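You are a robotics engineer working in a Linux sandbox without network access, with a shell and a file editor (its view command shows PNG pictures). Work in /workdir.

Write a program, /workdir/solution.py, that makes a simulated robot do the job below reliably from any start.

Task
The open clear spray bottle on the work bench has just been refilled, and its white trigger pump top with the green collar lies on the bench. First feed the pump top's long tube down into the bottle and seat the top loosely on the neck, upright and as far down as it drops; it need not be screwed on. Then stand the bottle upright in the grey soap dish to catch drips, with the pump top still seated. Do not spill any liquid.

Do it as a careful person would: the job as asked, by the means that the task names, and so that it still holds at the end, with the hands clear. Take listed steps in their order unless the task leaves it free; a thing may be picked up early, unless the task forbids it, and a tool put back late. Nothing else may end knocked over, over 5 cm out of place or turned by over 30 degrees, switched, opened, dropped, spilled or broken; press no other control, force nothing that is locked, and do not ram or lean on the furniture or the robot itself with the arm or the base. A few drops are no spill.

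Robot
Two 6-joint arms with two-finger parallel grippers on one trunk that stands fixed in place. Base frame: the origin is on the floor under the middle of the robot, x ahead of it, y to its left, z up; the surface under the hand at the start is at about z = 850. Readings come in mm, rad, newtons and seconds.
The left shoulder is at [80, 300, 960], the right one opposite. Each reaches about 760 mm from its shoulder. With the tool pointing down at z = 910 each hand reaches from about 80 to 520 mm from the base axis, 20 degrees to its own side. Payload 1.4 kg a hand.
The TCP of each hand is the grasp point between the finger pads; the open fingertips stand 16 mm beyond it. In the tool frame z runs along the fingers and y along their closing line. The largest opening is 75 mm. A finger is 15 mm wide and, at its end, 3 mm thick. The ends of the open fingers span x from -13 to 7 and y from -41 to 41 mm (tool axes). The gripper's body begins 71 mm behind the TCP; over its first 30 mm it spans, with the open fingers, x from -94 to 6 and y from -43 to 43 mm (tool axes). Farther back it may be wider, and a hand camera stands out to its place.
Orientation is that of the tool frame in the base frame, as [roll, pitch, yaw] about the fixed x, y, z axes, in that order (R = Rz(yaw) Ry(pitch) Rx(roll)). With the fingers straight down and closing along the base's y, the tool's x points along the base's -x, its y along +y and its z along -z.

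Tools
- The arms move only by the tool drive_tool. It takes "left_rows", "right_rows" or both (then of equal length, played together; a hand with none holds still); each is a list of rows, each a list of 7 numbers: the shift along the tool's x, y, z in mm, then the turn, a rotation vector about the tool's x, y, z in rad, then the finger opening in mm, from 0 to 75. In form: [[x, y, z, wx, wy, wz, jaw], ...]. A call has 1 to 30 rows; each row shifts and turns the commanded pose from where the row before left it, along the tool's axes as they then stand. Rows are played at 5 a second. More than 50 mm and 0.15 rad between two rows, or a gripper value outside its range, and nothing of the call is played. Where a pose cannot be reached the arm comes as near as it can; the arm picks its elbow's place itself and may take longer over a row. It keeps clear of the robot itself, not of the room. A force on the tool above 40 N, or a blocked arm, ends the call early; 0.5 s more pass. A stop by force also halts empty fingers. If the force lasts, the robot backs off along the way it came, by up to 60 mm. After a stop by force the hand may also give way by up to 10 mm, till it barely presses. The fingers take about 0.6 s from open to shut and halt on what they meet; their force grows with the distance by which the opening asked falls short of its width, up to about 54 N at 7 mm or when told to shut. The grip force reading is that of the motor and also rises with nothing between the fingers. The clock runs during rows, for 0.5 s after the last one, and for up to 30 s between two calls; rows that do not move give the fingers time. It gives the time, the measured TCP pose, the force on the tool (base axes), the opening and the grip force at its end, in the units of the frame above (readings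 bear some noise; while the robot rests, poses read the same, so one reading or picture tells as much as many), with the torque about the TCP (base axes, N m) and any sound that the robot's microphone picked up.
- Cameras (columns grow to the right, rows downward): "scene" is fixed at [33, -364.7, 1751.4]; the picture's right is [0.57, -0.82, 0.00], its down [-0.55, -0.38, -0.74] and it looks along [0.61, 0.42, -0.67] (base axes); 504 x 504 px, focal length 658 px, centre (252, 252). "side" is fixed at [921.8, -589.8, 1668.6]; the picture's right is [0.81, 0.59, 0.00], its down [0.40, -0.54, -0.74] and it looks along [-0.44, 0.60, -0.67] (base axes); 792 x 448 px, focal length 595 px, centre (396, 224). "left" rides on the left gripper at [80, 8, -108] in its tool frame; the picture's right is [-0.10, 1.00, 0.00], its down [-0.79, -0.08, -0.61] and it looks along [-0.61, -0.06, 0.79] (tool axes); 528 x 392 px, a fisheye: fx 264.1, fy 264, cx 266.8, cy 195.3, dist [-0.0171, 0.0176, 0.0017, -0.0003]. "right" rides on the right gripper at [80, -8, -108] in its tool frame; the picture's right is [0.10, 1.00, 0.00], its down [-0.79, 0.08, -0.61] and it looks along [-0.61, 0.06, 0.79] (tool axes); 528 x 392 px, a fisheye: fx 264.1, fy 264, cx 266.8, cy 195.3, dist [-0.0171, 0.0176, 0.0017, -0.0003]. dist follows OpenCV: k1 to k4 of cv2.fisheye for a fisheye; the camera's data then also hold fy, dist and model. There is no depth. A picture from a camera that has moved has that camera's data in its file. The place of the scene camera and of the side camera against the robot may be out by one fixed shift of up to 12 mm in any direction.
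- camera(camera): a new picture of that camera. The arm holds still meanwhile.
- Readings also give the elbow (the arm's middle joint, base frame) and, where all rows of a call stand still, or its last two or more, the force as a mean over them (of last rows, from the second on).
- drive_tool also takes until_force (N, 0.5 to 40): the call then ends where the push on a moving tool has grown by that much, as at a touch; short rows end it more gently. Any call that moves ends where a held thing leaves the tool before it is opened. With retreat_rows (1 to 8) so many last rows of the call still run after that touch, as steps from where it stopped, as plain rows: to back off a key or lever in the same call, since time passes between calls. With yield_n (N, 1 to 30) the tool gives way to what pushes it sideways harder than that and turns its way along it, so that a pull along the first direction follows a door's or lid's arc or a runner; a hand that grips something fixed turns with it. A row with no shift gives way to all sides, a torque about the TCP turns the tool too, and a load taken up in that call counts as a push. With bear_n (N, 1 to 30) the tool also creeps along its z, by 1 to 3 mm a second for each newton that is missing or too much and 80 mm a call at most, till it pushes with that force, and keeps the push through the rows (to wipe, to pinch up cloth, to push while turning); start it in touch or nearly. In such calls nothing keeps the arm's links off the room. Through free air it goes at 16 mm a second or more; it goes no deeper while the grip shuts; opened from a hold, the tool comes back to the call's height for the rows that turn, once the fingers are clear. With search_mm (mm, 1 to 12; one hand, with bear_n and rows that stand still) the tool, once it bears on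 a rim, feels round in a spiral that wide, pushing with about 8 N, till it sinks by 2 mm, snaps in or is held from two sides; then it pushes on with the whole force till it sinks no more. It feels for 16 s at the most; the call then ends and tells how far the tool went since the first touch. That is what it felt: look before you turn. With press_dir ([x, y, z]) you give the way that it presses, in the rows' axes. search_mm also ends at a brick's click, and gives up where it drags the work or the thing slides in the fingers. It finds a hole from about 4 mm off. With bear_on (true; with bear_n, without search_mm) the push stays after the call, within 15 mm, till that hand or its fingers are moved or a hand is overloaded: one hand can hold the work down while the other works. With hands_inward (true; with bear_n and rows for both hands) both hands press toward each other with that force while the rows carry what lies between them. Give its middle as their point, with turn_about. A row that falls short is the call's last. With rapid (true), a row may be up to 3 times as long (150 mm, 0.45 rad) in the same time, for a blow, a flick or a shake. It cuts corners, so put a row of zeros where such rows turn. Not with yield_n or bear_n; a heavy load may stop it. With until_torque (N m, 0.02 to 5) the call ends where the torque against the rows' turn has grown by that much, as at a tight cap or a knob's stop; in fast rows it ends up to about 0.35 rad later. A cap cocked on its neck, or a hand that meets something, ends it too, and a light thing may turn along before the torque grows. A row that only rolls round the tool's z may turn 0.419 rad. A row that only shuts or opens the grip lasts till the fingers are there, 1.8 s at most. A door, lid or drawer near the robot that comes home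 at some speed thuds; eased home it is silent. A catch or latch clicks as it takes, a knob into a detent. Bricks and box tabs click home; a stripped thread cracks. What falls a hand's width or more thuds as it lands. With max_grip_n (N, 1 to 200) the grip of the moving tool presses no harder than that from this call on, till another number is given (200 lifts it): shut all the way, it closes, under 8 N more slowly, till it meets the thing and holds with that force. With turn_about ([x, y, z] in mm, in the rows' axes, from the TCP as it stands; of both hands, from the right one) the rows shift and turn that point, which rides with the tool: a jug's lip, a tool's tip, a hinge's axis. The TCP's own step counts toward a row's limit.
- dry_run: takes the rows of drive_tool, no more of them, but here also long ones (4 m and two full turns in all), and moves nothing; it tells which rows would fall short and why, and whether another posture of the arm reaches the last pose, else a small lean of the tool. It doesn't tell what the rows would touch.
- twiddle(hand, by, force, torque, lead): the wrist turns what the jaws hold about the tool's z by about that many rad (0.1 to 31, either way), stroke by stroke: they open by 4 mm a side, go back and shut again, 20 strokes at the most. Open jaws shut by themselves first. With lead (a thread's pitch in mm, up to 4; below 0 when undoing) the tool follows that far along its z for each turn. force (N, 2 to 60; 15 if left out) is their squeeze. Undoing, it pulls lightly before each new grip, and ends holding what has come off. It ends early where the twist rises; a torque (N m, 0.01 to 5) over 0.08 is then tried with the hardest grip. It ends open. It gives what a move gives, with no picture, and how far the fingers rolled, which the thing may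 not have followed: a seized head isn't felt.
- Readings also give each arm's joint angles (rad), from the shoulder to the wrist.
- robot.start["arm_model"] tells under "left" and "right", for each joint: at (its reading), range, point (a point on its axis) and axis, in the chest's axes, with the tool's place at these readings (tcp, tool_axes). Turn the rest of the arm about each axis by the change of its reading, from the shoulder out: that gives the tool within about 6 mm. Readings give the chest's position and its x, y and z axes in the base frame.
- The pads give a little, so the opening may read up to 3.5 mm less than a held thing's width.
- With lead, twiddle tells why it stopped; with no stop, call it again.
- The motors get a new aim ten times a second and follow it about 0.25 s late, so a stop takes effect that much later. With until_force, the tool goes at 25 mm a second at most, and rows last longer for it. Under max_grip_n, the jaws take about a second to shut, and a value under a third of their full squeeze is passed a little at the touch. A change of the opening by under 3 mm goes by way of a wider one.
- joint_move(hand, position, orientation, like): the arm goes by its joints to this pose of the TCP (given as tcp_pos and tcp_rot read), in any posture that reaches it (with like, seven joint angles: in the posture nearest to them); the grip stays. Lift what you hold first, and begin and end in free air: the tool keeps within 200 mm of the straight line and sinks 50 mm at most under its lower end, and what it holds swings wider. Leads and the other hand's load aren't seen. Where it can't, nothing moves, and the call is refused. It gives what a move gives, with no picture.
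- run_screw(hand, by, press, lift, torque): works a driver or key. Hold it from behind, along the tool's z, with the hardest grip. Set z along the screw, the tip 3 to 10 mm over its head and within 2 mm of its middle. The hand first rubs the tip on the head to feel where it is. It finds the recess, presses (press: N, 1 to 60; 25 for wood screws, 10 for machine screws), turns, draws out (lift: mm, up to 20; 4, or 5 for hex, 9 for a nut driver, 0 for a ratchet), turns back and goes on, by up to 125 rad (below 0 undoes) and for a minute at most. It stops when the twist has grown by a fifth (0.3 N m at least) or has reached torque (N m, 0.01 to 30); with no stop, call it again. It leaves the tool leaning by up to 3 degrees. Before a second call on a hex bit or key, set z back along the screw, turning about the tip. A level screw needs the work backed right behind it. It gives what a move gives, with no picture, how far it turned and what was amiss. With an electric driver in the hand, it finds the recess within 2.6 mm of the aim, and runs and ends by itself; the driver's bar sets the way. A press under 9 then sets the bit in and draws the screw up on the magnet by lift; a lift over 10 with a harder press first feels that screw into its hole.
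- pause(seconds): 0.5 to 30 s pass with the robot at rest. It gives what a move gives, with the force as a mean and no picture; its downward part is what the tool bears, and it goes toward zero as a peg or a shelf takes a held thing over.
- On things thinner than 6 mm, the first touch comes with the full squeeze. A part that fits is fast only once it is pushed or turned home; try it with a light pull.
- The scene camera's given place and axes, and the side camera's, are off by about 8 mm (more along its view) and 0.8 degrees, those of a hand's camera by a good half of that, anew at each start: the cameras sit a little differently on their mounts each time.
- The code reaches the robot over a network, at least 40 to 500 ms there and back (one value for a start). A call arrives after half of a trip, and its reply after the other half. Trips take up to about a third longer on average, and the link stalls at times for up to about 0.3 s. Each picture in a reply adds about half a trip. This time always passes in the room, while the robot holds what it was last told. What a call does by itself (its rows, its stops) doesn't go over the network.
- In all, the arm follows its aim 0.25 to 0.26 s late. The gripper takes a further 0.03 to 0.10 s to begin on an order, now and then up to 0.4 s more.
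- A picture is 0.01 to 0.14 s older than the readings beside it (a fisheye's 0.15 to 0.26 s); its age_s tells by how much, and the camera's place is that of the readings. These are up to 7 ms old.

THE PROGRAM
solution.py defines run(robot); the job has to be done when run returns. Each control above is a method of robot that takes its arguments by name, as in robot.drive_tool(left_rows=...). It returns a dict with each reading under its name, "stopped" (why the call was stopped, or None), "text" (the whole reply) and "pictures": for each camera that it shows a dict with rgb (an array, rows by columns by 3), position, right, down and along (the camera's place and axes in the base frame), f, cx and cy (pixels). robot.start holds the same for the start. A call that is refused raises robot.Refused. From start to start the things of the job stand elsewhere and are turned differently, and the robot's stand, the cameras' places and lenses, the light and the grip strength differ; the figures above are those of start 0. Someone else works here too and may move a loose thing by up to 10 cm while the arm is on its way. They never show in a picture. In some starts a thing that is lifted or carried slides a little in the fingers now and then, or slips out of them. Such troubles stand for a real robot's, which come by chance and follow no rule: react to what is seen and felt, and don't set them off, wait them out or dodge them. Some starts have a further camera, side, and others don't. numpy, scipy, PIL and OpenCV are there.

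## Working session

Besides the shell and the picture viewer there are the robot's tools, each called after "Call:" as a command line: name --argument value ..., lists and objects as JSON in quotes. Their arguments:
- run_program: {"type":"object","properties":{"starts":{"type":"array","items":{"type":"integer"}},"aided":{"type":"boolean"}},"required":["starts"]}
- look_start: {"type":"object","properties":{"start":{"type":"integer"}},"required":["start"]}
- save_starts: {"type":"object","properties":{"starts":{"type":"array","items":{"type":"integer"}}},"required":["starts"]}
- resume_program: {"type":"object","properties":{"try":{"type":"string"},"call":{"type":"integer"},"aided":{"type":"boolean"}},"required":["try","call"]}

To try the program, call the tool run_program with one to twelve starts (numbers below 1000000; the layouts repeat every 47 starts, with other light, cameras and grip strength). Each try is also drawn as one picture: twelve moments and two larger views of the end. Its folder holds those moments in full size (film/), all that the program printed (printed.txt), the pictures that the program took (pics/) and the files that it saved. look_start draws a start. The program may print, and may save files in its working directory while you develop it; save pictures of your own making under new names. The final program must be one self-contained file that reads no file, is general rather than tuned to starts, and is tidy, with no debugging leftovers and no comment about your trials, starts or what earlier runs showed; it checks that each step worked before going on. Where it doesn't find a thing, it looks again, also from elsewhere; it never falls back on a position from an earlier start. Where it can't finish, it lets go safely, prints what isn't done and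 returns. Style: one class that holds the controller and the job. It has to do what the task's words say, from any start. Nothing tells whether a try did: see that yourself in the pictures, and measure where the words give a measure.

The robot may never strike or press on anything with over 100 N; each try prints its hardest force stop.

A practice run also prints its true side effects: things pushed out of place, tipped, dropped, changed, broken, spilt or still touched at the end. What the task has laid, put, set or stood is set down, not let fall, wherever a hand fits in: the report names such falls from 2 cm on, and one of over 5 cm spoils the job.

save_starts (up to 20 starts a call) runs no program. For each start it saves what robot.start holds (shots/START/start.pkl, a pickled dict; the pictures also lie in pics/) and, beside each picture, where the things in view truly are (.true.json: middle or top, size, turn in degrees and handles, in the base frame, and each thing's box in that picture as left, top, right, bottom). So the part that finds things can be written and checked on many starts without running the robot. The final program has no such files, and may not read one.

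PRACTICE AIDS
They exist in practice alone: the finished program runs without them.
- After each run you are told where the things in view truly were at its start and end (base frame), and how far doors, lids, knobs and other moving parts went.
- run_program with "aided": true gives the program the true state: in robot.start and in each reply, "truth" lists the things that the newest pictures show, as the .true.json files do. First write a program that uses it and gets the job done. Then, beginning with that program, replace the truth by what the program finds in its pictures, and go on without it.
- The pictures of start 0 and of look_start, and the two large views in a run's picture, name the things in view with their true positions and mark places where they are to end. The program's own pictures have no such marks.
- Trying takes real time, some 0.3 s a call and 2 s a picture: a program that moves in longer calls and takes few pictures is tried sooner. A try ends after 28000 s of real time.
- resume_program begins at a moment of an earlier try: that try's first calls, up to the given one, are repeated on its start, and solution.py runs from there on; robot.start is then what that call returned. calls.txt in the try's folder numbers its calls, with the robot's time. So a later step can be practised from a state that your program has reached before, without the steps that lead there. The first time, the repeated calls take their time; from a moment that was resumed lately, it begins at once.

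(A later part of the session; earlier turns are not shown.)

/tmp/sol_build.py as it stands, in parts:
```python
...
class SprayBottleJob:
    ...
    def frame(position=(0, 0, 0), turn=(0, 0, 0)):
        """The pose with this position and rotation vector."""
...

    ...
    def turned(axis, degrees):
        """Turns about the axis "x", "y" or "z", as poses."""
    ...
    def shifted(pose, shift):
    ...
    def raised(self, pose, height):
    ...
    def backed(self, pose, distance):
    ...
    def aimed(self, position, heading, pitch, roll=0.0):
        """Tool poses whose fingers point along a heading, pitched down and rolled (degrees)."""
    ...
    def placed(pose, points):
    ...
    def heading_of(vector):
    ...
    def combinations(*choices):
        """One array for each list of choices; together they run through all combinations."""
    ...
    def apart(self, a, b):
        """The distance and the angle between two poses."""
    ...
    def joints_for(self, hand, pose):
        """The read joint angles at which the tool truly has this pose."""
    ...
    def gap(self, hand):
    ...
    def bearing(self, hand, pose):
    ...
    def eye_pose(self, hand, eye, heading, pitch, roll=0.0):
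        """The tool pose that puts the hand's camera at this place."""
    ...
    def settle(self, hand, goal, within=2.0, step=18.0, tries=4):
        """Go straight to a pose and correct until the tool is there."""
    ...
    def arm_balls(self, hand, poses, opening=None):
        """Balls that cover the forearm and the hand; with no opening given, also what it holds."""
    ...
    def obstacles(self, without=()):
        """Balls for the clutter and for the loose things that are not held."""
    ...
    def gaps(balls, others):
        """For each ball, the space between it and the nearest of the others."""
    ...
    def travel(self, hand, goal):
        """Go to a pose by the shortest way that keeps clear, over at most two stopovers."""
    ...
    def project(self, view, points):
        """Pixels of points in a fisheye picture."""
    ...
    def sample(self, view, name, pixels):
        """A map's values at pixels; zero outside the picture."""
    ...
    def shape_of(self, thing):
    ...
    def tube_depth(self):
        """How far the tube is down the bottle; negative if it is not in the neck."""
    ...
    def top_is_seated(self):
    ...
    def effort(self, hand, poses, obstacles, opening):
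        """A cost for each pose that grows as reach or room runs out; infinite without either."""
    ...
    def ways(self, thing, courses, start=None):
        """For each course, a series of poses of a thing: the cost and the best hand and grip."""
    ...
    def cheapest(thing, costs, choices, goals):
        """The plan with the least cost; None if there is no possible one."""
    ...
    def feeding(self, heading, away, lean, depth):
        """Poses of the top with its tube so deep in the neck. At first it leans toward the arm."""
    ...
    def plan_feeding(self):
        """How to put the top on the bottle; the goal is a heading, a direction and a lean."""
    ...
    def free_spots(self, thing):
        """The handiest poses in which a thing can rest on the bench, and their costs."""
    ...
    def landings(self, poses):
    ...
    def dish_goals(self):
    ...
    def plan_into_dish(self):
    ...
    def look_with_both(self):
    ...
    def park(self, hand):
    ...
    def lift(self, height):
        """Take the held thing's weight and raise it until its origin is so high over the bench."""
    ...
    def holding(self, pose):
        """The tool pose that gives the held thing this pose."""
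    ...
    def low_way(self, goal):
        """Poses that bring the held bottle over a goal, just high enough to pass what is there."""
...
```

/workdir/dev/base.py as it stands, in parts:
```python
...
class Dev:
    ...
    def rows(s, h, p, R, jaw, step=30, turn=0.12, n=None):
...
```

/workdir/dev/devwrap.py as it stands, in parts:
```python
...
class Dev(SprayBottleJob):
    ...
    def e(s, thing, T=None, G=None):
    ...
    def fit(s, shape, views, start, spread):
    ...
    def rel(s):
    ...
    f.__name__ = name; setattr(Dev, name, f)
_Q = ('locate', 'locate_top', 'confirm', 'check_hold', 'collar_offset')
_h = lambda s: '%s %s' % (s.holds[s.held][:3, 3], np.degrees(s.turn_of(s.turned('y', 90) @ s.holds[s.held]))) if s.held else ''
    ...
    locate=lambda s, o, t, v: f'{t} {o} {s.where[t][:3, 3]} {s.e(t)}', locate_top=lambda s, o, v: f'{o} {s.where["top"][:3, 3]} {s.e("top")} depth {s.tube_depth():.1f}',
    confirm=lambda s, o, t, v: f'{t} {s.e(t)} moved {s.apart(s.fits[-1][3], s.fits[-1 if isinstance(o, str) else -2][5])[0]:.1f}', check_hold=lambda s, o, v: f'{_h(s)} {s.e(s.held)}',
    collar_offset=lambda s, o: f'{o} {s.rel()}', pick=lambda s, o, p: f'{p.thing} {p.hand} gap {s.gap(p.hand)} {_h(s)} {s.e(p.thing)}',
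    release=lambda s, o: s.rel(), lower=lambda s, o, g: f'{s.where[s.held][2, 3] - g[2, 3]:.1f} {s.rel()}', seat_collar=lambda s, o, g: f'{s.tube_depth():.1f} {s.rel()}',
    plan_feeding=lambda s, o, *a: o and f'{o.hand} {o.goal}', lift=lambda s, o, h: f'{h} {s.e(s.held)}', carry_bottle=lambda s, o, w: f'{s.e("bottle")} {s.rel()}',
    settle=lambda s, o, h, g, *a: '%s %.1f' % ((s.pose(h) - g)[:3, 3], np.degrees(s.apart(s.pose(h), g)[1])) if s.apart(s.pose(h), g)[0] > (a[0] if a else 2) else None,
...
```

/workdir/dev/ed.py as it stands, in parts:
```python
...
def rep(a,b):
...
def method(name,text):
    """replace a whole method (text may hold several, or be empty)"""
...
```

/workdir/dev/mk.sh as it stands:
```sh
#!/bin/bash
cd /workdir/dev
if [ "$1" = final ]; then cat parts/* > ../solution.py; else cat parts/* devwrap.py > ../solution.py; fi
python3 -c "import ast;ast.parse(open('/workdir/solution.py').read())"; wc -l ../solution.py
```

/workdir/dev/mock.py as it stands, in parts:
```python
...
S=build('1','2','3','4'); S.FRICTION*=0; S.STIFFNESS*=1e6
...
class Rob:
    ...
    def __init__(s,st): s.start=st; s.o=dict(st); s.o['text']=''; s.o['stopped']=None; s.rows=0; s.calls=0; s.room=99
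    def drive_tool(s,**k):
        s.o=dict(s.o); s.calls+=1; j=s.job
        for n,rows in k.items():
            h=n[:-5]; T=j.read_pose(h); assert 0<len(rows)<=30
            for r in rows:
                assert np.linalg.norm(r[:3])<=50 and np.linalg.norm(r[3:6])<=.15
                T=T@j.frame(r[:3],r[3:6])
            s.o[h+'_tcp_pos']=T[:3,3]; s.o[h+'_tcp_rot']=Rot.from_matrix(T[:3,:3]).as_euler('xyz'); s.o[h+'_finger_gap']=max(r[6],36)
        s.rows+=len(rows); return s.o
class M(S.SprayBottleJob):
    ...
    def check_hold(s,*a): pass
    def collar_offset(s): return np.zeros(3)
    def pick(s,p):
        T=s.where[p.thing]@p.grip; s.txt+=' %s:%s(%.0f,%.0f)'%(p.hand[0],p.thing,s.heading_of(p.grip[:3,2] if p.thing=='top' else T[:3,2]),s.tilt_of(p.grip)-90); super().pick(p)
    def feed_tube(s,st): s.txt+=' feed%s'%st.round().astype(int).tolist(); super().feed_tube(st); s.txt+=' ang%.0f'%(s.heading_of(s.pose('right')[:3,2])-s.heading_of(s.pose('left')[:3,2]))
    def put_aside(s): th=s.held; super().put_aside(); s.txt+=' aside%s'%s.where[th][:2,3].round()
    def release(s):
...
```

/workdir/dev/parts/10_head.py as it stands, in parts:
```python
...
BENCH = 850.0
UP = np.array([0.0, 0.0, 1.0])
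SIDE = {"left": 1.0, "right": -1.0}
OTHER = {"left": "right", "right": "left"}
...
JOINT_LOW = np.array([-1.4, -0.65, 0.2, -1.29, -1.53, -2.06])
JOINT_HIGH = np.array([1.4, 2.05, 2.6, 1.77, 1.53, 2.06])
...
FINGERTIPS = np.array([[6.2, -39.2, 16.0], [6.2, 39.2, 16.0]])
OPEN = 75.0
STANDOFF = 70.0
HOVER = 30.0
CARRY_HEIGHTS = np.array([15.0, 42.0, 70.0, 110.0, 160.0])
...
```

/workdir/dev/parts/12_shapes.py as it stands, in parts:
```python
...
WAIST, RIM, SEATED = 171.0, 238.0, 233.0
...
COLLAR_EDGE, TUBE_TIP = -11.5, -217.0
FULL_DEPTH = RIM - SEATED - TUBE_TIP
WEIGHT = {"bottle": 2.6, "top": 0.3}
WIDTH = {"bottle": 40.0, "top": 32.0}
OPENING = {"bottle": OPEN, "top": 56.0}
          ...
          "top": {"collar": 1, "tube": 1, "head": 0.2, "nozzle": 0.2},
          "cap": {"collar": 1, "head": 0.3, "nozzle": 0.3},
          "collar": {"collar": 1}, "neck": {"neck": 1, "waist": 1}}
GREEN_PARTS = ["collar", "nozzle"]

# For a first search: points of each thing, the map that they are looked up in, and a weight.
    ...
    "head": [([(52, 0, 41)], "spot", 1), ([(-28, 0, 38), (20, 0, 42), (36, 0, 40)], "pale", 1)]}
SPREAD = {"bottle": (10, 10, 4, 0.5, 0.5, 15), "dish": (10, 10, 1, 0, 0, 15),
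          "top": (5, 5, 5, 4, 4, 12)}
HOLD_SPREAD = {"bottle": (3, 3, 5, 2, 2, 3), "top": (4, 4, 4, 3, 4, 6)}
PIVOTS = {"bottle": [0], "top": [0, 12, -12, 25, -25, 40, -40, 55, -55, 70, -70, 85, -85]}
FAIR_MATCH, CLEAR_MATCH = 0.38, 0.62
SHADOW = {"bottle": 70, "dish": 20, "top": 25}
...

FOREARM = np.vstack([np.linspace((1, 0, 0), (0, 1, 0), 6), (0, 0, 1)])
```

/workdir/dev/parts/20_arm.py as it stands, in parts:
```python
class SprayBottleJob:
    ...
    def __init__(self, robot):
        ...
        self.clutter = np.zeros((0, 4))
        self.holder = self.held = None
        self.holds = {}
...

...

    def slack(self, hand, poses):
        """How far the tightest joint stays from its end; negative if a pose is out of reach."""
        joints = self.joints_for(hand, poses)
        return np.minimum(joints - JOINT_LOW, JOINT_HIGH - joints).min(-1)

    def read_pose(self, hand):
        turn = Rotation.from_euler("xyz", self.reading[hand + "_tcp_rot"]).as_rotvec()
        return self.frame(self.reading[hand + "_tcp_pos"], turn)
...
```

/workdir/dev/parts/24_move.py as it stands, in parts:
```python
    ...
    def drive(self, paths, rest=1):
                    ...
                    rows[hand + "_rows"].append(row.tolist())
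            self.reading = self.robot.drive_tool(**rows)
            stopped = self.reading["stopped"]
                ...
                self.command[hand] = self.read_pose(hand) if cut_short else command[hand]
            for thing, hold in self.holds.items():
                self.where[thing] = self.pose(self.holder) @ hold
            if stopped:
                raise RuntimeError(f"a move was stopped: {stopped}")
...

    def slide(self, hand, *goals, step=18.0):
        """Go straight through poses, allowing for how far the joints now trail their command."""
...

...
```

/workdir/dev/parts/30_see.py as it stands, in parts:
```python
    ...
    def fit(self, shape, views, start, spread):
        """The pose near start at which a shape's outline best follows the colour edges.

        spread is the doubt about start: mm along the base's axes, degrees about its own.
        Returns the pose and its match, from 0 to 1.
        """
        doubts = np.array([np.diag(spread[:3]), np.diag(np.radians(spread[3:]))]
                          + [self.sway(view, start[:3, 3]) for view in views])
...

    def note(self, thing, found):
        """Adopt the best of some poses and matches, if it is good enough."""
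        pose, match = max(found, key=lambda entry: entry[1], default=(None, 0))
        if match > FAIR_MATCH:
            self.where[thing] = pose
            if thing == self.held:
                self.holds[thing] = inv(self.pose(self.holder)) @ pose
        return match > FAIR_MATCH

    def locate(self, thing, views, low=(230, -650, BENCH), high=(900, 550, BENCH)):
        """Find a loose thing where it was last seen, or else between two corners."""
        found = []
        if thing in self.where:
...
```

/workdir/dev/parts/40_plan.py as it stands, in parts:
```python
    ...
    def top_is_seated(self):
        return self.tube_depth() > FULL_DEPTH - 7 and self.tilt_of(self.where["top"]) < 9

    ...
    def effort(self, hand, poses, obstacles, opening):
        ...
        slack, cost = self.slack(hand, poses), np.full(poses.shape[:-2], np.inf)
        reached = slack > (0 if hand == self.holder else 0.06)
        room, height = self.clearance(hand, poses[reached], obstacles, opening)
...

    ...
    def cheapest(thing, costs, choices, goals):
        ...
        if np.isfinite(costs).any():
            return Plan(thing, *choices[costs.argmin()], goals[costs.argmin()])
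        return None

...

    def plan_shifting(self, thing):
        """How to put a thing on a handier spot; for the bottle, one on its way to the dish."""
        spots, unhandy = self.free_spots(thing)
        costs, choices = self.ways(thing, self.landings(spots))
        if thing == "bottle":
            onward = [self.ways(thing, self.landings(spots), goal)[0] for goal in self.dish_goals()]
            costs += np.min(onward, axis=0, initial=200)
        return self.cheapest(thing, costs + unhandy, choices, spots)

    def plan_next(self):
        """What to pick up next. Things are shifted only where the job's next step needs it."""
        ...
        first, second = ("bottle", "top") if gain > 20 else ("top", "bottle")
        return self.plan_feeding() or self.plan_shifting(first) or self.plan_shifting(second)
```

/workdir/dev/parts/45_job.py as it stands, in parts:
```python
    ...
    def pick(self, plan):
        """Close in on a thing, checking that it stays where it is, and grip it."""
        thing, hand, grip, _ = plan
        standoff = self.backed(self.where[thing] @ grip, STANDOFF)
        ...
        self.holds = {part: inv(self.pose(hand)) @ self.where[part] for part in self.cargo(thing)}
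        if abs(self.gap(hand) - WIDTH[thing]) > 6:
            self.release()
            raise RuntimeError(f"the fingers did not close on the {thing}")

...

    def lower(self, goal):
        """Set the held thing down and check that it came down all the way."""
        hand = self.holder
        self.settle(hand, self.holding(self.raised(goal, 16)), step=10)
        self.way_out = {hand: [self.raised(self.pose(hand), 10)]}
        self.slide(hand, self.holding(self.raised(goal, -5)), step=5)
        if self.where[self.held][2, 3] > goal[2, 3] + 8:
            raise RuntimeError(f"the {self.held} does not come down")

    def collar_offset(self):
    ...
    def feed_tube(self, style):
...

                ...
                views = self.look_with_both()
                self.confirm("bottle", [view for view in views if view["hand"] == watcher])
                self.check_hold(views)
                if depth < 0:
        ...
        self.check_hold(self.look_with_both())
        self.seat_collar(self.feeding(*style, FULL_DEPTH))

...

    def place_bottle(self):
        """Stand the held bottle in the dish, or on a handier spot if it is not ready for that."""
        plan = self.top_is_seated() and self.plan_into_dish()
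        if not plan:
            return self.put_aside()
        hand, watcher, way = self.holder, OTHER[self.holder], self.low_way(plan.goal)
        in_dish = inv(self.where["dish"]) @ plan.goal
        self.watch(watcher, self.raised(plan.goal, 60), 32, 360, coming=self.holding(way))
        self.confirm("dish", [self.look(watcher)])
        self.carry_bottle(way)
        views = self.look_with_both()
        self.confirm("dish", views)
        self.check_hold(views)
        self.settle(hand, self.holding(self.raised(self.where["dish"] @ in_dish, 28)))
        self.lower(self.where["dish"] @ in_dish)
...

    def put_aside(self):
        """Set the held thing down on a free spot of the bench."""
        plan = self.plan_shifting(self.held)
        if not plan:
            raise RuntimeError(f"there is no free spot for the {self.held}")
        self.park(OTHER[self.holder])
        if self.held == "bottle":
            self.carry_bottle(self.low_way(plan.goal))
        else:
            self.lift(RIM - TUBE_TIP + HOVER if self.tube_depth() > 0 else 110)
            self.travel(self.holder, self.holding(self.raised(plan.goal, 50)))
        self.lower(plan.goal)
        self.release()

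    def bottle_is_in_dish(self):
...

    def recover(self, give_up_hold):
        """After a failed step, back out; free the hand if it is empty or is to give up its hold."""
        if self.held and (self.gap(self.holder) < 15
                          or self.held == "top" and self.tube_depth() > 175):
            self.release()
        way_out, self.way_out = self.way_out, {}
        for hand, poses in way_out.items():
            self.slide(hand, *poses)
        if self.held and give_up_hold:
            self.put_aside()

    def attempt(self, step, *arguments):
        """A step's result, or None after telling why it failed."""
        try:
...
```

```bash
cd /workdir/dev; python3 - <<'E'
from ed import *
rep('OPEN = 75.0\n','OPEN = 75.0\nGRIP_FORCE = 18.0\n')
rep('WIDTH = {"bottle": 40.0, "top": 32.0}','WIDTH = {"bottle": 42.5, "top": 32.0}')
rep('''          "cap": {"collar": 1, "head": 0.3, "nozzle": 0.3},
          "collar": {"collar": 1}, "neck": {"neck": 1, "waist": 1}}
GREEN_PARTS = ["collar", "nozzle"]
''','''          "cap": {"collar": 1, "head": 0.3, "nozzle": 0.3}}
GREEN_PARTS = ["collar", "nozzle"]
# The round stretches of bottle and top: a map, the span of its values, of heights and of radii.
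ROUND = {"bottle": ("tint", (-0.03, 0.08), (175, 232), (12, 24)),
         "top": ("green", (0, 0.06), (-16, -3), (15, 19))}
''')
rep('''SPREAD = {"bottle": (10, 10, 4, 0.5, 0.5, 15), "dish": (10, 10, 1, 0, 0, 15),
          "top": (5, 5, 5, 4, 4, 12)}
HOLD_SPREAD = {"bottle": (3, 3, 5, 2, 2, 3), "top": (4, 4, 4, 3, 4, 6)}
PIVOTS = {"bottle": [0], "top": [0, 12, -12, 25, -25, 40, -40, 55, -55, 70, -70, 85, -85]}
''','''
# The doubt about a pose that is searched for, refined or held: mm along the base's axes and
# degrees about its own. A held thing may also have pivoted (degrees) or slid down (mm).
SPREAD = {"bottle": (10, 10, 4, 0.5, 0.5, 15), "dish": (10, 10, 1, 0, 0, 15),
          "top": (5, 5, 5, 4, 4, 12)}
FINE_SPREAD = {"bottle": (4, 4, 1, 0.1, 0.1, 2), "dish": (4, 4, 0.4, 0, 0, 5),
               "top": (2, 2, 2, 1, 1, 1.5)}
HOLD_SPREAD = {"bottle": (3, 3, 5, 2, 2, 2), "top": (4, 4, 4, 2, 4, 2), "cap": (3, 3, 3, 0.3, 1, 1)}
PIVOTS = [0, 12, -12, 25, -25, 40, -40, 55, -55, 70, -70, 85, -85]
SLIDES = [0, 15, 30]
''')
rep('''

FOREARM =''','''
FOREARM =''')
method('slack','''
    def slack(self, hand, poses):
        """How far the tightest joint stays from its end; negative if a pose is out of reach."""
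        joints = self.joints_for(hand, poses)
        reach_left = 0.37 * (joints[..., 2] ** 2 - JOINT_LOW[2] ** 2)
        return np.minimum(np.minimum(joints - JOINT_LOW, JOINT_HIGH - joints).min(-1), reach_left)
''')
rep('drive_tool(**rows)','drive_tool(**rows, max_grip_n=GRIP_FORCE)')
rep('else 0.06)','else 0.08)')
rep('''        """The pose near start at which a shape's outline best follows the colour edges.

        spread is the doubt about start: mm along the base's axes, degrees about its own.
        Returns the pose and its match, from 0 to 1.
        """
''','''        """The pose near start at which an outline best follows the edges, and its match (0 to 1)."""
''')
method('confirm','''
    def confirm(self, thing, views, refine=True):
        """Check that a loose thing is still where it was, and refine its pose."""
        shape, before = self.shape_of(thing), self.where[thing]
        pose, match = self.fit(shape, views, before, SPREAD[thing])
        distance, angle = self.apart(pose, before)
        if match < FAIR_MATCH or distance > 12 or angle > 0.35:
            raise RuntimeError(f"the {thing} is not seen where it was")
        if refine:
            self.where[thing] = self.fit(shape, views, before, FINE_SPREAD[thing])[0]
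''')
method('check_hold','''
    def grip_has_changed(self):
        return abs(self.gap(self.holder) - WIDTH[self.held]) > 4.5

    def check_hold(self, views):
        """Measure how the held thing now sits between the fingers, where it may slide or pivot."""
        thing, tool, found = self.held, self.pose(self.holder), []
        shape, changed = self.shape_of(thing), self.grip_has_changed()
        if self.gap(self.holder) < 15 or changed and thing == "bottle":
            raise RuntimeError(f"the {thing} has slipped from the fingers")
        for pivot, slide in self.combinations(PIVOTS if shape == "top" else [0],
                                              SLIDES if changed or thing == "bottle" else [0]).T:
            start = tool @ self.turned("y", pivot) @ self.holds[thing] @ self.frame(-slide * UP)
            pose, match = self.fit(shape, views, start, HOLD_SPREAD[shape])
            found.append((pose, match - abs(pivot) / 500))
            if match > CLEAR_MATCH:
                break
        if not self.note(thing, found):
            raise RuntimeError(f"the {thing} is not seen in the fingers")

    def mirror_line(self, thing, view, side):
        """How far to the side of its expected place a round stretch's axis is seen."""
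        name, values, heights, (least, most) = ROUND[thing]
        axis = self.placed(self.where[thing], np.outer(range(*heights), UP))
        points = axis[:, None] + np.outer(np.arange(-180, 181) / 5, side)
        colour = self.sample(view, name, self.project(view, points)).clip(*values)
        rise = ndimage.gaussian_filter(colour, (1, 3), order=(0, 1))
        middles, radii = np.arange(120, 241)[:, None], np.arange(5 * least, 5 * most)
        paired = np.maximum(rise[:, middles - radii], 0) * np.maximum(-rise[:, middles + radii], 0)
        return (paired.sum((0, 2)).argmax() - 60) / 5

    def sight_neck(self):
        """Correct the neck's place against the collar by what each camera sees across its sight."""
        sides, offsets = [], []
        for view in self.look_with_both():
            side = np.cross(UP, (self.where["top"] - view["pose"])[:3, 3])
            sides.append(side / norm(side))
            neck, collar = (self.mirror_line(thing, view, sides[-1]) for thing in ("bottle", "top"))
            offsets.append(neck - collar)
        correction = np.linalg.lstsq(sides, offsets, rcond=0.2)[0].clip(-6, 6)
        self.where["bottle"] = self.shifted(self.where["bottle"], correction)
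        return correction
''')
method('note','''
    def note(self, thing, found):
        """Adopt the best of some poses and matches, if it is good enough."""
        pose, match = max(found, key=lambda entry: entry[1], default=(None, 0))
        if match > FAIR_MATCH:
            self.where[thing] = pose
            if thing == self.held:
                change = inv(self.pose(self.holder)) @ pose @ inv(self.holds[thing])
                self.holds = {part: change @ hold for part, hold in self.holds.items()}
                self.follow_hand()
        return match > FAIR_MATCH
''')
rep('''            for thing, hold in self.holds.items():
                self.where[thing] = self.pose(self.holder) @ hold
            if stopped:''','''            self.follow_hand()
            if stopped:''')
rep('''    def slide(self''','''    def follow_hand(self):
        for thing, hold in self.holds.items():
            self.where[thing] = self.pose(self.holder) @ hold

    def slide(self''')
rep('FULL_DEPTH - 7 and','FULL_DEPTH - 8 and')
method('plan_shifting','''
    def plan_shifting(self, thing):
        """How to put a thing on a handier spot, from which one grip takes it to its goal."""
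        spots, unhandy = self.free_spots(thing)
        costs, choices = self.ways(thing, self.landings(spots))
        bearings = np.array([self.bearing(hand, self.where["bottle"]) for hand in SIDE])
        goals = self.dish_goals() if thing == "bottle" else self.feeding(bearings, bearings, 13, -HOVER)
        onward = [self.ways(thing, self.landings(spots), goal)[0] for goal in goals]
        return self.cheapest(thing, costs + unhandy + np.min(onward, 0, initial=200), choices, spots)
''')
method('watch','''
    def watch(self, hand, target, elevation, distance, heading=None, coming=()):
        """Aim a camera at a pose from about there, clear of the other hand's coming poses."""
        if heading is None:
            heading = self.bearing(hand, target) - 15 * SIDE[hand]
        turn, rise, farther, nod = self.combinations(
            range(-80, 81, 10), range(-24, 17, 8), (1, 1.15, 1.35, 1.6, 2), (0, 8, -8))
        sight = self.aimed(target[:3, 3], heading + turn, elevation + rise)
        eyes = self.backed(sight, distance * farther)[:, :3, 3]
        poses = self.eye_pose(hand, eyes, heading + turn, elevation + rise + nod + 20)
        other_arm = self.arm_balls(OTHER[hand], np.array([self.pose(OTHER[hand]), *coming]))
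        costs = self.effort(hand, poses, np.vstack([self.obstacles(), *other_arm]) + [0, 0, 0, 20], OPEN)
        costs += abs(turn) / 3 + abs(rise) + 50 * farther + abs(nod)
        beam = np.insert(np.linspace(self.backed(sight, 90)[:, :3, 3], eyes, 10), 3, 20, axis=-1)
        costs += 40 * (self.gaps(beam, np.vstack([self.obstacles(), other_arm[-1]])).min(0) < 0)
        if costs.min() < np.inf:
            self.travel(hand, poses[costs.argmin()])
        else:
            self.park(hand)
''')
rep('''        if abs(self.gap(hand) - WIDTH[thing]) > 6:
''','''        self.taken_from = self.where[thing]
        if self.grip_has_changed():
''')
rep('self.holder = self.held = None','self.holder = self.held = self.taken_from = None')
method('lower','''
    def lower(self, goal):
        """Set the held thing down; returns whether it came down all the way."""
        hand = self.holder
        self.settle(hand, self.holding(self.raised(goal, 16)), step=10)
        self.way_out = {hand: [self.raised(self.pose(hand), 10)]}
        self.slide(hand, self.holding(self.raised(goal, -5)), step=5)
        return self.where[self.held][2, 3] < goal[2, 3] + 8
''')
method('collar_offset','')
method('seat_collar','''
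    def seat_collar(self, heading):
        """Hook the tilted collar over the rim, slide it on and right it.

        The slide runs along the bottle's long axis, where the bottle tips least.
        """
        hand = self.holder
        low_side = heading + (self.heading_of(self.where["bottle"][:3, 0]) - heading + 90) % 180 - 90

        def tool_at(aside, height, tilt):
            edge = (self.turned("z", low_side) @ self.frame((aside, 0, height))
                    @ self.turned("y", tilt) @ self.turned("z", heading - low_side))
            rim = self.placed(self.where["bottle"], RIM * UP)
            return self.holding(self.shifted(edge, rim) @ self.frame(-COLLAR_EDGE * UP))

        for _ in range(6):
            for _ in range(3):
                self.settle(hand, tool_at(4, 9, 6), 1.5, step=6)
                if norm(self.sight_neck()) < 1.2:
                    break
            self.slide(hand, tool_at(4, -3, 6), step=3)
            self.slide(hand, tool_at(-4, -6, 6), step=1.5)
            self.slide(hand, tool_at(-1, -12, 2), tool_at(0, -22, 0), step=3)
            if self.top_is_seated():
                return
            self.lift(RIM - COLLAR_EDGE + 10)
            low_side += 180
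''')
rep('''                self.confirm("bottle", [view for view in views if view["hand"] == watcher])
''','''                self.confirm("bottle", [view for view in views if view["hand"] == watcher], depth == -15)
''')
rep('self.seat_collar(self.feeding(*style, FULL_DEPTH))','self.seat_collar(style[0])')
method('carry_bottle','''
    def carry_bottle(self, goal, landmarks=()):
        """Bring the held bottle over a goal, checking its hold and these things at each stage."""
        hand, way = self.holder, self.low_way(goal)
        self.watch(OTHER[hand], self.raised(goal, 60), 32, 360, coming=self.holding(way))
        for stage in np.split(way, 1 + np.flatnonzero(abs(np.diff(way[:, 2, 3])) > 1)) + [way[-1:]]:
            self.lift(stage[0, 2, 3] - BENCH)
            views = self.look_with_both()
            self.check_hold(views)
            for thing in landmarks:
                self.confirm(thing, views)
            self.slide(hand, *self.holding(stage))
''')
method('place_bottle','''
    def place_bottle(self):
        """Stand the held bottle in the dish, or on a handier spot if it is not ready for that."""
        plan = self.top_is_seated() and self.plan_into_dish()
        if not plan:
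            return self.put_aside()
        in_dish = inv(self.where["dish"]) @ plan.goal
        self.carry_bottle(plan.goal, ["dish"])
        goal = self.where["dish"] @ in_dish
        self.settle(self.holder, self.holding(self.raised(goal, 28)), 3)
        if not self.lower(goal):
            raise RuntimeError("the bottle does not come down in the dish")
        return self.release()
''')
method('put_aside','''
    def put_aside(self):
        """Set the held thing down on a free spot of the bench, or else where it came from."""
        plan = self.plan_shifting(self.held)
        goal = plan.goal if plan else self.taken_from
        if self.held == "bottle":
            self.carry_bottle(goal)
        else:
            self.park(OTHER[self.holder])
            self.lift(RIM - TUBE_TIP + HOVER if self.tube_depth() > 0 else 110)
            self.travel(self.holder, self.holding(self.raised(goal, 50)))
        self.lower(goal)
        self.release()
''')
method('recover','''
    def recover(self, give_up_hold):
        """After a failed step, back out; free the hand if it has lost its hold or is to give it up."""
        if self.held == "bottle" and self.grip_has_changed():
            self.release()
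        if self.held == "top" and (self.gap(self.holder) < 15 or self.tube_depth() > 195):
            self.release()
        way_out, self.way_out = self.way_out, {}
        for hand, poses in way_out.items():
            self.slide(hand, *poses)
        if self.held and give_up_hold:
            self.put_aside()
''')
s=open('devwrap.py').read()
s=s.replace("collar_offset=lambda s, o: f'{o} {s.rel()}'","sight_neck=lambda s, o: f'{o} est {(s.where[\"top\"] - s.where[\"bottle\"])[:3, 3]} {s.rel()}'").replace(", 'collar_offset')",")")
s=s.replace("confirm=lambda s, o, t, v: f'{t} {s.e(t)} moved {s.apart(s.fits[-1][3], s.fits[-1 if isinstance(o, str) else -2][5])[0]:.1f}'","confirm=lambda s, o, t, v, r=True: f'{t} {s.e(t)} moved {s.apart(s.fits[-1][3], s.fits[-1 if isinstance(o, str) or not r else -2][5])[0]:.1f}'")
s=s.replace("carry_bottle=lambda s, o, w:","carry_bottle=lambda s, o, *w:")
open('devwrap.py','w').write(s)
s=open('mock.py').read()
s=s.replace("def collar_offset(s)","def sight_neck(s)").replace("max(r[6],36)","max(r[6],getattr(j,'w',36))").replace("    def pick(s,p):\n","    def cheapest(s,th,c,*a):\n        s.c=c.min(initial=999); return super().cheapest(th,c,*a)\n    def pick(s,p):\n        s.w=S.WIDTH[p.thing]; s.txt+=' c%.0f'%s.c\n")
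open('mock.py','w').write(s)
E
grep -n "OPEN = " -B3 -A8 parts/10_head.py | head -30; tail -5 parts/12_shapes.py; (python3 mock.py $(seq 0 2 46 | grep -vxE "4|30|44") > /tmp/m1.txt 2>&1 & python3 mock.py $(seq 1 2 46 | grep -vx 15) > /tmp/m2.txt 2>&1; wait); cat /tmp/m1.txt /tmp/m2.txt | sed 's/| rows.*//' | sort -n
```

```text
29-STIFFNESS = np.array([80.0, 80.0, 80.0, 10.0, 10.0, 10.0])
30-FRICTION = np.radians([0.2, 0.5, 0.4, 0.4, 0.35, 0.3])
31-FINGERTIPS = np.array([[6.2, -39.2, 16.0], [6.2, 39.2, 16.0]])
32:OPEN = 75.0
33-GRIP_FORCE = 18.0
34-STANDOFF = 70.0
35-HOVER = 30.0
36-CARRY_HEIGHTS = np.array([15.0, 42.0, 70.0, 110.0, 160.0])
37-Plan = namedtuple("Plan", "thing hand grip goal")
38-
39-# Places of the right camera, mirrored for the left: position, heading, pitch and roll.
40-CALIBRATION_LOOKS = [
    "dish": [(x, y, 0, 26) for x in (-40, 0, 40) for y in (-22, 22)],
    "top": [(0, 0, 0, 19), (-19, 0, 38, 21), (14, 0, 38, 19), (45, 0, 41, 13), (34, 0, 10, 8),
            (41, 0, -14, 8)] + [(0, 0, z, 5) for z in range(-214, -20, 20)]}

FOREARM = np.vstack([np.linspace((1, 0, 0), (0, 1, 0), 6), (0, 0, 1)])
                                                                                   ~~~~~^^
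                                                                                   ~~~~~^^
                                                                                 ~~^^^
                                                                                 ~~^^^
                                      ~~~~~~~~~~~~^^^^^^^^^^^^^^^^^^^
                                      ~~~~~~~~~~~~^^^^^^^^^^^^^^^^^^^
                   ~~~~~~~~~~~~~~~~~~~~~^^^^^^^^^^^^^^^^^^^^^^^^^^^^^^^
                   ~~~~~~~~~~~~~~~~~~~~~^^^^^^^^^^^^^^^^^^^^^^^^^^^^^^^
                ^^^^^^^^^^^^^^^^^^^^^^^^^^^^^^^^^^^^^^^^^^^^^^^^
                ^^^^^^^^^^^^^^^^^^^^^^^^^^^^^^^^^^^^^^^^^^^^^^^^
                for hand, pose in self.command.items()}, rest=0)
                for hand, pose in self.command.items()}, rest=0)
                ~~~~~~~~~~~^^^
                ~~~~~~~~~~~^^^
    for s in [int(a) for a in sys.argv[1:]] or sorted({k%47 for k in starts()}): go(s)
    for s in [int(a) for a in sys.argv[1:]] or sorted({k%47 for k in starts()}): go(s)
    h=n[:-5]; T=j.read_pose(h); assert 0<len(rows)<=30
    h=n[:-5]; T=j.read_pose(h); assert 0<len(rows)<=30
    r=Rob(st); j=M(r); r.job=j; j.W,j.edge,j.cl,j.txt=W,edge,cl,''; t=time.time(); j.run()
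    r=Rob(st); j=M(r); r.job=j; j.W,j.edge,j.cl,j.txt=W,edge,cl,''; t=time.time(); j.run()
    self.drive({hand: self.line(pose, self.shifted(pose, (-40, 0, 100)), 40, 0.1)
    self.drive({hand: self.line(pose, self.shifted(pose, (-40, 0, 100)), 40, 0.1)
    self.prepare()
    self.prepare()
    self.reading = self.robot.drive_tool(**rows, max_grip_n=GRIP_FORCE)
    self.reading = self.robot.drive_tool(**rows, max_grip_n=GRIP_FORCE)
    turn = Rotation.from_euler("xyz", self.reading[hand + "_tcp_rot"]).as_rotvec()
    turn = Rotation.from_euler("xyz", self.reading[hand + "_tcp_rot"]).as_rotvec()
    ~~~~~~~~~~^^^^^^^^^^^^^^^^^^^^^^^^^^^^^^^^^^^^^^^^^^^^^^^^^^^^^^^^^^^^^^^^^^^
    ~~~~~~~~~~^^^^^^^^^^^^^^^^^^^^^^^^^^^^^^^^^^^^^^^^^^^^^^^^^^^^^^^^^^^^^^^^^^^
    ~~~~~~~~~~~~^^
    ~~~~~~~~~~~~^^
  File "/tmp/sol_build.py", line 1049, in prepare
  File "/tmp/sol_build.py", line 1049, in prepare
  File "/tmp/sol_build.py", line 1309, in run
  File "/tmp/sol_build.py", line 1309, in run
  File "/tmp/sol_build.py", line 262, in read_pose
  File "/tmp/sol_build.py", line 262, in read_pose
  File "/tmp/sol_build.py", line 333, in drive
  File "/tmp/sol_build.py", line 333, in drive
  File "/workdir/dev/mock.py", line 24, in drive_tool
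  File "/workdir/dev/mock.py", line 24, in drive_tool
  File "/workdir/dev/mock.py", line 57, in go
  File "/workdir/dev/mock.py", line 57, in go
  File "/workdir/dev/mock.py", line 61, in <module>
  File "/workdir/dev/mock.py", line 61, in <module>
KeyError: 'max_g_tcp_rot'
KeyError: 'max_g_tcp_rot'
Traceback (most recent call last):
Traceback (most recent call last):
```

```bash
cd /workdir/dev; printf '\n\n' >> parts/12_shapes.py; sed -i 's/def drive_tool(s,\*\*k)/def drive_tool(s,max_grip_n,**k)/' mock.py; cat > mockall.sh <<'E'
export OMP_NUM_THREADS=1 OPENBLAS_NUM_THREADS=1
python3 mock.py $(seq 0 2 46 | grep -vxE "4|30|44") > /tmp/m1.txt 2>&1 & python3 mock.py $(seq 1 2 46 | grep -vx 15) > /tmp/m2.txt 2>&1; wait; cat /tmp/m1.txt /tmp/m2.txt | sed 's/| rows.*//; s/bottle/b/g; s/, /,/g' | tail -50
E
bash mockall.sh
```

```text
0 e360  c34 r:top(12,-8) feed[0,12,13] ang60 c80 r:b(-1,0) aside[500.  -0.] c26 r:b(15,-10) 
2 e310  c17 r:top(0,0) feed[16,16,13] ang80 c10 r:b(-9,-10) 
6 e310  c73 r:top(24,8) feed[0,20,13] ang100 c12 l:b(-6,0) 
8 e310  c28 r:top(12,8) feed[0,15,13] ang80 c21 r:b(-38,0) 
10 e260  c23 r:top(0,8) feed[24,23,9] ang100 c10 l:b(-13,-10) 
12 e360  c86 r:top(82,-8) feed[296,15,13] ang70 c56 r:b(1,0) aside[500.   0.] c15 l:b(-33,-10) 
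14 e360  c46 r:top(12,-8) feed[8,16,13] ang70 c14 r:b(52,-10) 
16 e310  c31 r:top(12,0) feed[352,3,5] ang70 c12 r:b(-5,0) 
18 e260  c36 r:top(0,8) feed[16,17,13] ang80 c11 r:b(-7,-10) 
20 e310  c26 r:top(12,0) feed[16,26,9] ang100 c12 l:b(11,0) 
22 e510  c28 r:top(12,0) feed[16,19,13] ang80 c10 l:b(-22,-10) 
24 e360  c31 r:top(12,0) feed[16,25,13] ang80 c11 l:b(-49,-10) 
26 e360  c21 r:top(12,0) feed[8,19,9] ang80 c13 r:b(66,0) 
28 e410  c86 l:top(82,-8) feed[256,-25,13] ang80 c39 l:b(-52,0) 
32 e410  c46 r:b(11,0) aside[570.  -0.] c42 r:top(12,8) feed[16,30,13] ang100 c12 l:b(-9,-10) 
34 e310  c31 r:top(0,16) feed[24,22,13] ang80 c10 l:b(1,-10) 
36 e310  c61 r:top(24,0) feed[352,18,5] ang80 c10 l:b(-8,-10) 
38 e310  c17 r:top(0,0) feed[16,16,13] ang70 c11 r:b(28,-10) 
40 e360  c52 r:top(24,-8) feed[0,23,13] ang80 c17 l:b(-16,-10) 
42 e310  c23 r:top(12,0) feed[16,27,9] ang100 c11 l:b(-35,-10) 
46 e260  c24 r:top(0,8) feed[16,14,13] ang80 c12 r:b(43,-10) 
1 e310  c17 r:top(0,0) feed[8,8,9] ang70 c15 r:b(40,-10) 
3 e410  c41 r:top(12,8) feed[8,20,13] ang80 c10 l:b(-8,-10) 
5 e360  c34 r:top(12,0) feed[0,11,5] ang80 c12 r:b(1,0) 
7 e360  c33 r:top(12,0) feed[0,15,13] ang70 c10 r:b(-18,-10) 
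9 e410  c68 r:b(33,0) aside[570. -90.] c33 r:top(0,16) feed[24,22,13] ang80 c12 r:b(27,0) 
11 e410  c58 r:top(12,-8) feed[0,13,13] ang60 c18 r:b(30,-10) 
13 e360  c21 r:top(12,0) feed[8,11,9] ang80 c12 r:b(3,0) 
17 e360  c56 r:top(12,-8) feed[8,19,13] ang70 c51 r:b(12,0) aside[500.   0.] c15 l:b(12,0) 
19 e360  c72 r:top(24,-8) feed[352,19,13] ang70 c48 r:b(3,0) aside[500.   0.] c12 l:b(-6,0) 
21 e310  c20 r:top(0,0) feed[24,20,13] ang80 c10 r:b(36,-10) 
23 e410  c42 r:top(12,0) feed[24,35,13] ang100 c53 l:b(19,0) aside[510.   0.] c22 l:b(-15,-10) 
25 e360  c28 r:top(12,0) feed[8,17,13] ang80 c31 l:b(-33,-10) 
27 e360  c73 r:b(29,0) aside[470.  60.] c195 r:top(-90,16) aside[ 470. -180.] c12 r:top(0,-8) feed[40,-30,0] ang100 c14 r:b(24,0) 
29 e460  c31 r:top(12,0) feed[8,19,13] ang80 c26 l:b(-27,-10) 
31 e310  c71 r:b(18,0) aside[470. 120.] c25 r:top(12,0) feed[32,46,9] ang100 c13 l:b(18,0) 
33 e310  c28 r:top(12,0) feed[0,11,13] ang70 c51 r:b(4,0) aside[500.   0.] c12 l:b(3,0) 
35 e260  c41 r:b(47,0) aside[560.   0.] c33 r:top(0,8) feed[32,31,13] ang100 c14 l:b(-39,0) 
37 e310  c43 r:top(12,-8) feed[0,15,13] ang70 c43 r:b(57,-10) 
39 e310  c26 r:top(0,8) feed[24,21,13] ang80 c11 l:b(-40,-10) 
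41 e260  c12 r:top(0,0) feed[32,19,5] ang100 c12 r:b(33,0) 
43 e460  c30 r:top(12,0) feed[16,27,13] ang100 c10 l:b(15,-10) 
45 e310  c21 r:top(12,0) feed[16,24,9] ang100 c23 r:b(73,0) 
```

```bash
cd /workdir/dev; python3 - <<'E'
from ed import *
rep('"thing hand grip goal")','"thing hand grip goal cost")')
rep('goals[costs.argmin()])','goals[costs.argmin()], costs.min())')
rep('thing, hand, grip, _ = plan','thing, hand, grip = plan[:3]')
rep('''        return self.plan_feeding() or self.plan_shifting(first) or self.plan_shifting(second)
''','''        feeding = self.plan_feeding()
        if feeding and (feeding.cost < 55 or first == "top" or self.tube_depth() > 0):
            return feeding
        return self.plan_shifting(first) or feeding or self.plan_shifting(second)
''')
E
python3 mock.py 6 11 12 17 19 28 36 | sed 's/| rows.*//'; ./mk.sh
cat > sum.py <<'E'
import sys,glob,re
for d in sorted(glob.glob(f'/workdir/runs/{sys.argv[1]}*')):
    L=open(d+'/dbg.txt').read().split('\n'); o=[]
    for l in L:
        w=l.split(' ')
        if len(w)<2: continue
        if 'FAILED' in w[1] and not w[1].startswith(('advance','recover')): o.append(w[0]+':'+w[1][:-6])
        elif w[1]=='pick': o.append(f'{w[0]}:{w[3][0].upper()}{w[2][0]}')
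        elif w[1]=='sight_neck': o.append('.')
        elif w[1]=='seat_collar': o.append('seat'+w[2])
        elif '!!' in l: o.append(w[0]+'!!'+l.split('!!')[1][:60])
    rel=[l for l in L if ' release ' in l]; adv=[l for l in L if ' advance' in l]
    print(d.split('_start')[1],' '.join(o).replace('. ','.'),'|',adv and adv[-1].split('advance')[1],'|',rel and re.sub(r' +',' ',rel[-1].split(']',1)[-1]))
E
```

```text
6 e310  c64 l:bottle(-66,0) aside[590.   0.] c40 r:top(12,0) feed[24, 30, 13] ang100 c15 l:bottle(-48,0) 
11 e410  c81 r:bottle(12,0) aside[480.  30.] c20 r:top(12,0) feed[24, 38, 5] ang100 c13 r:bottle(81,0) 
12 e360  c60 r:bottle(31,0) aside[470.  -0.] c40 r:top(12,16) feed[24, 36, 13] ang100 c16 l:bottle(-24,0) 
17 e360  c45 r:bottle(18,0) aside[470.  60.] c21 r:top(12,0) feed[32, 41, 5] ang100 c16 l:bottle(12,0) 
19 e360  c53 r:bottle(21,0) aside[470. -30.] c31 r:top(12,8) feed[40, 33, 9] ang100 c12 l:bottle(-24,0) 
28 e410  c49 l:bottle(-28,0) aside[570.   0.] c41 r:top(12,8) feed[16, 30, 13] ang100 c12 l:bottle(18,0) 
36 e310  c61 l:bottle(-14,0) aside[470. 120.] c28 r:top(12,0) feed[32, 46, 9] ang100 c26 l:bottle(-51,0) 
1405 ../solution.py
```

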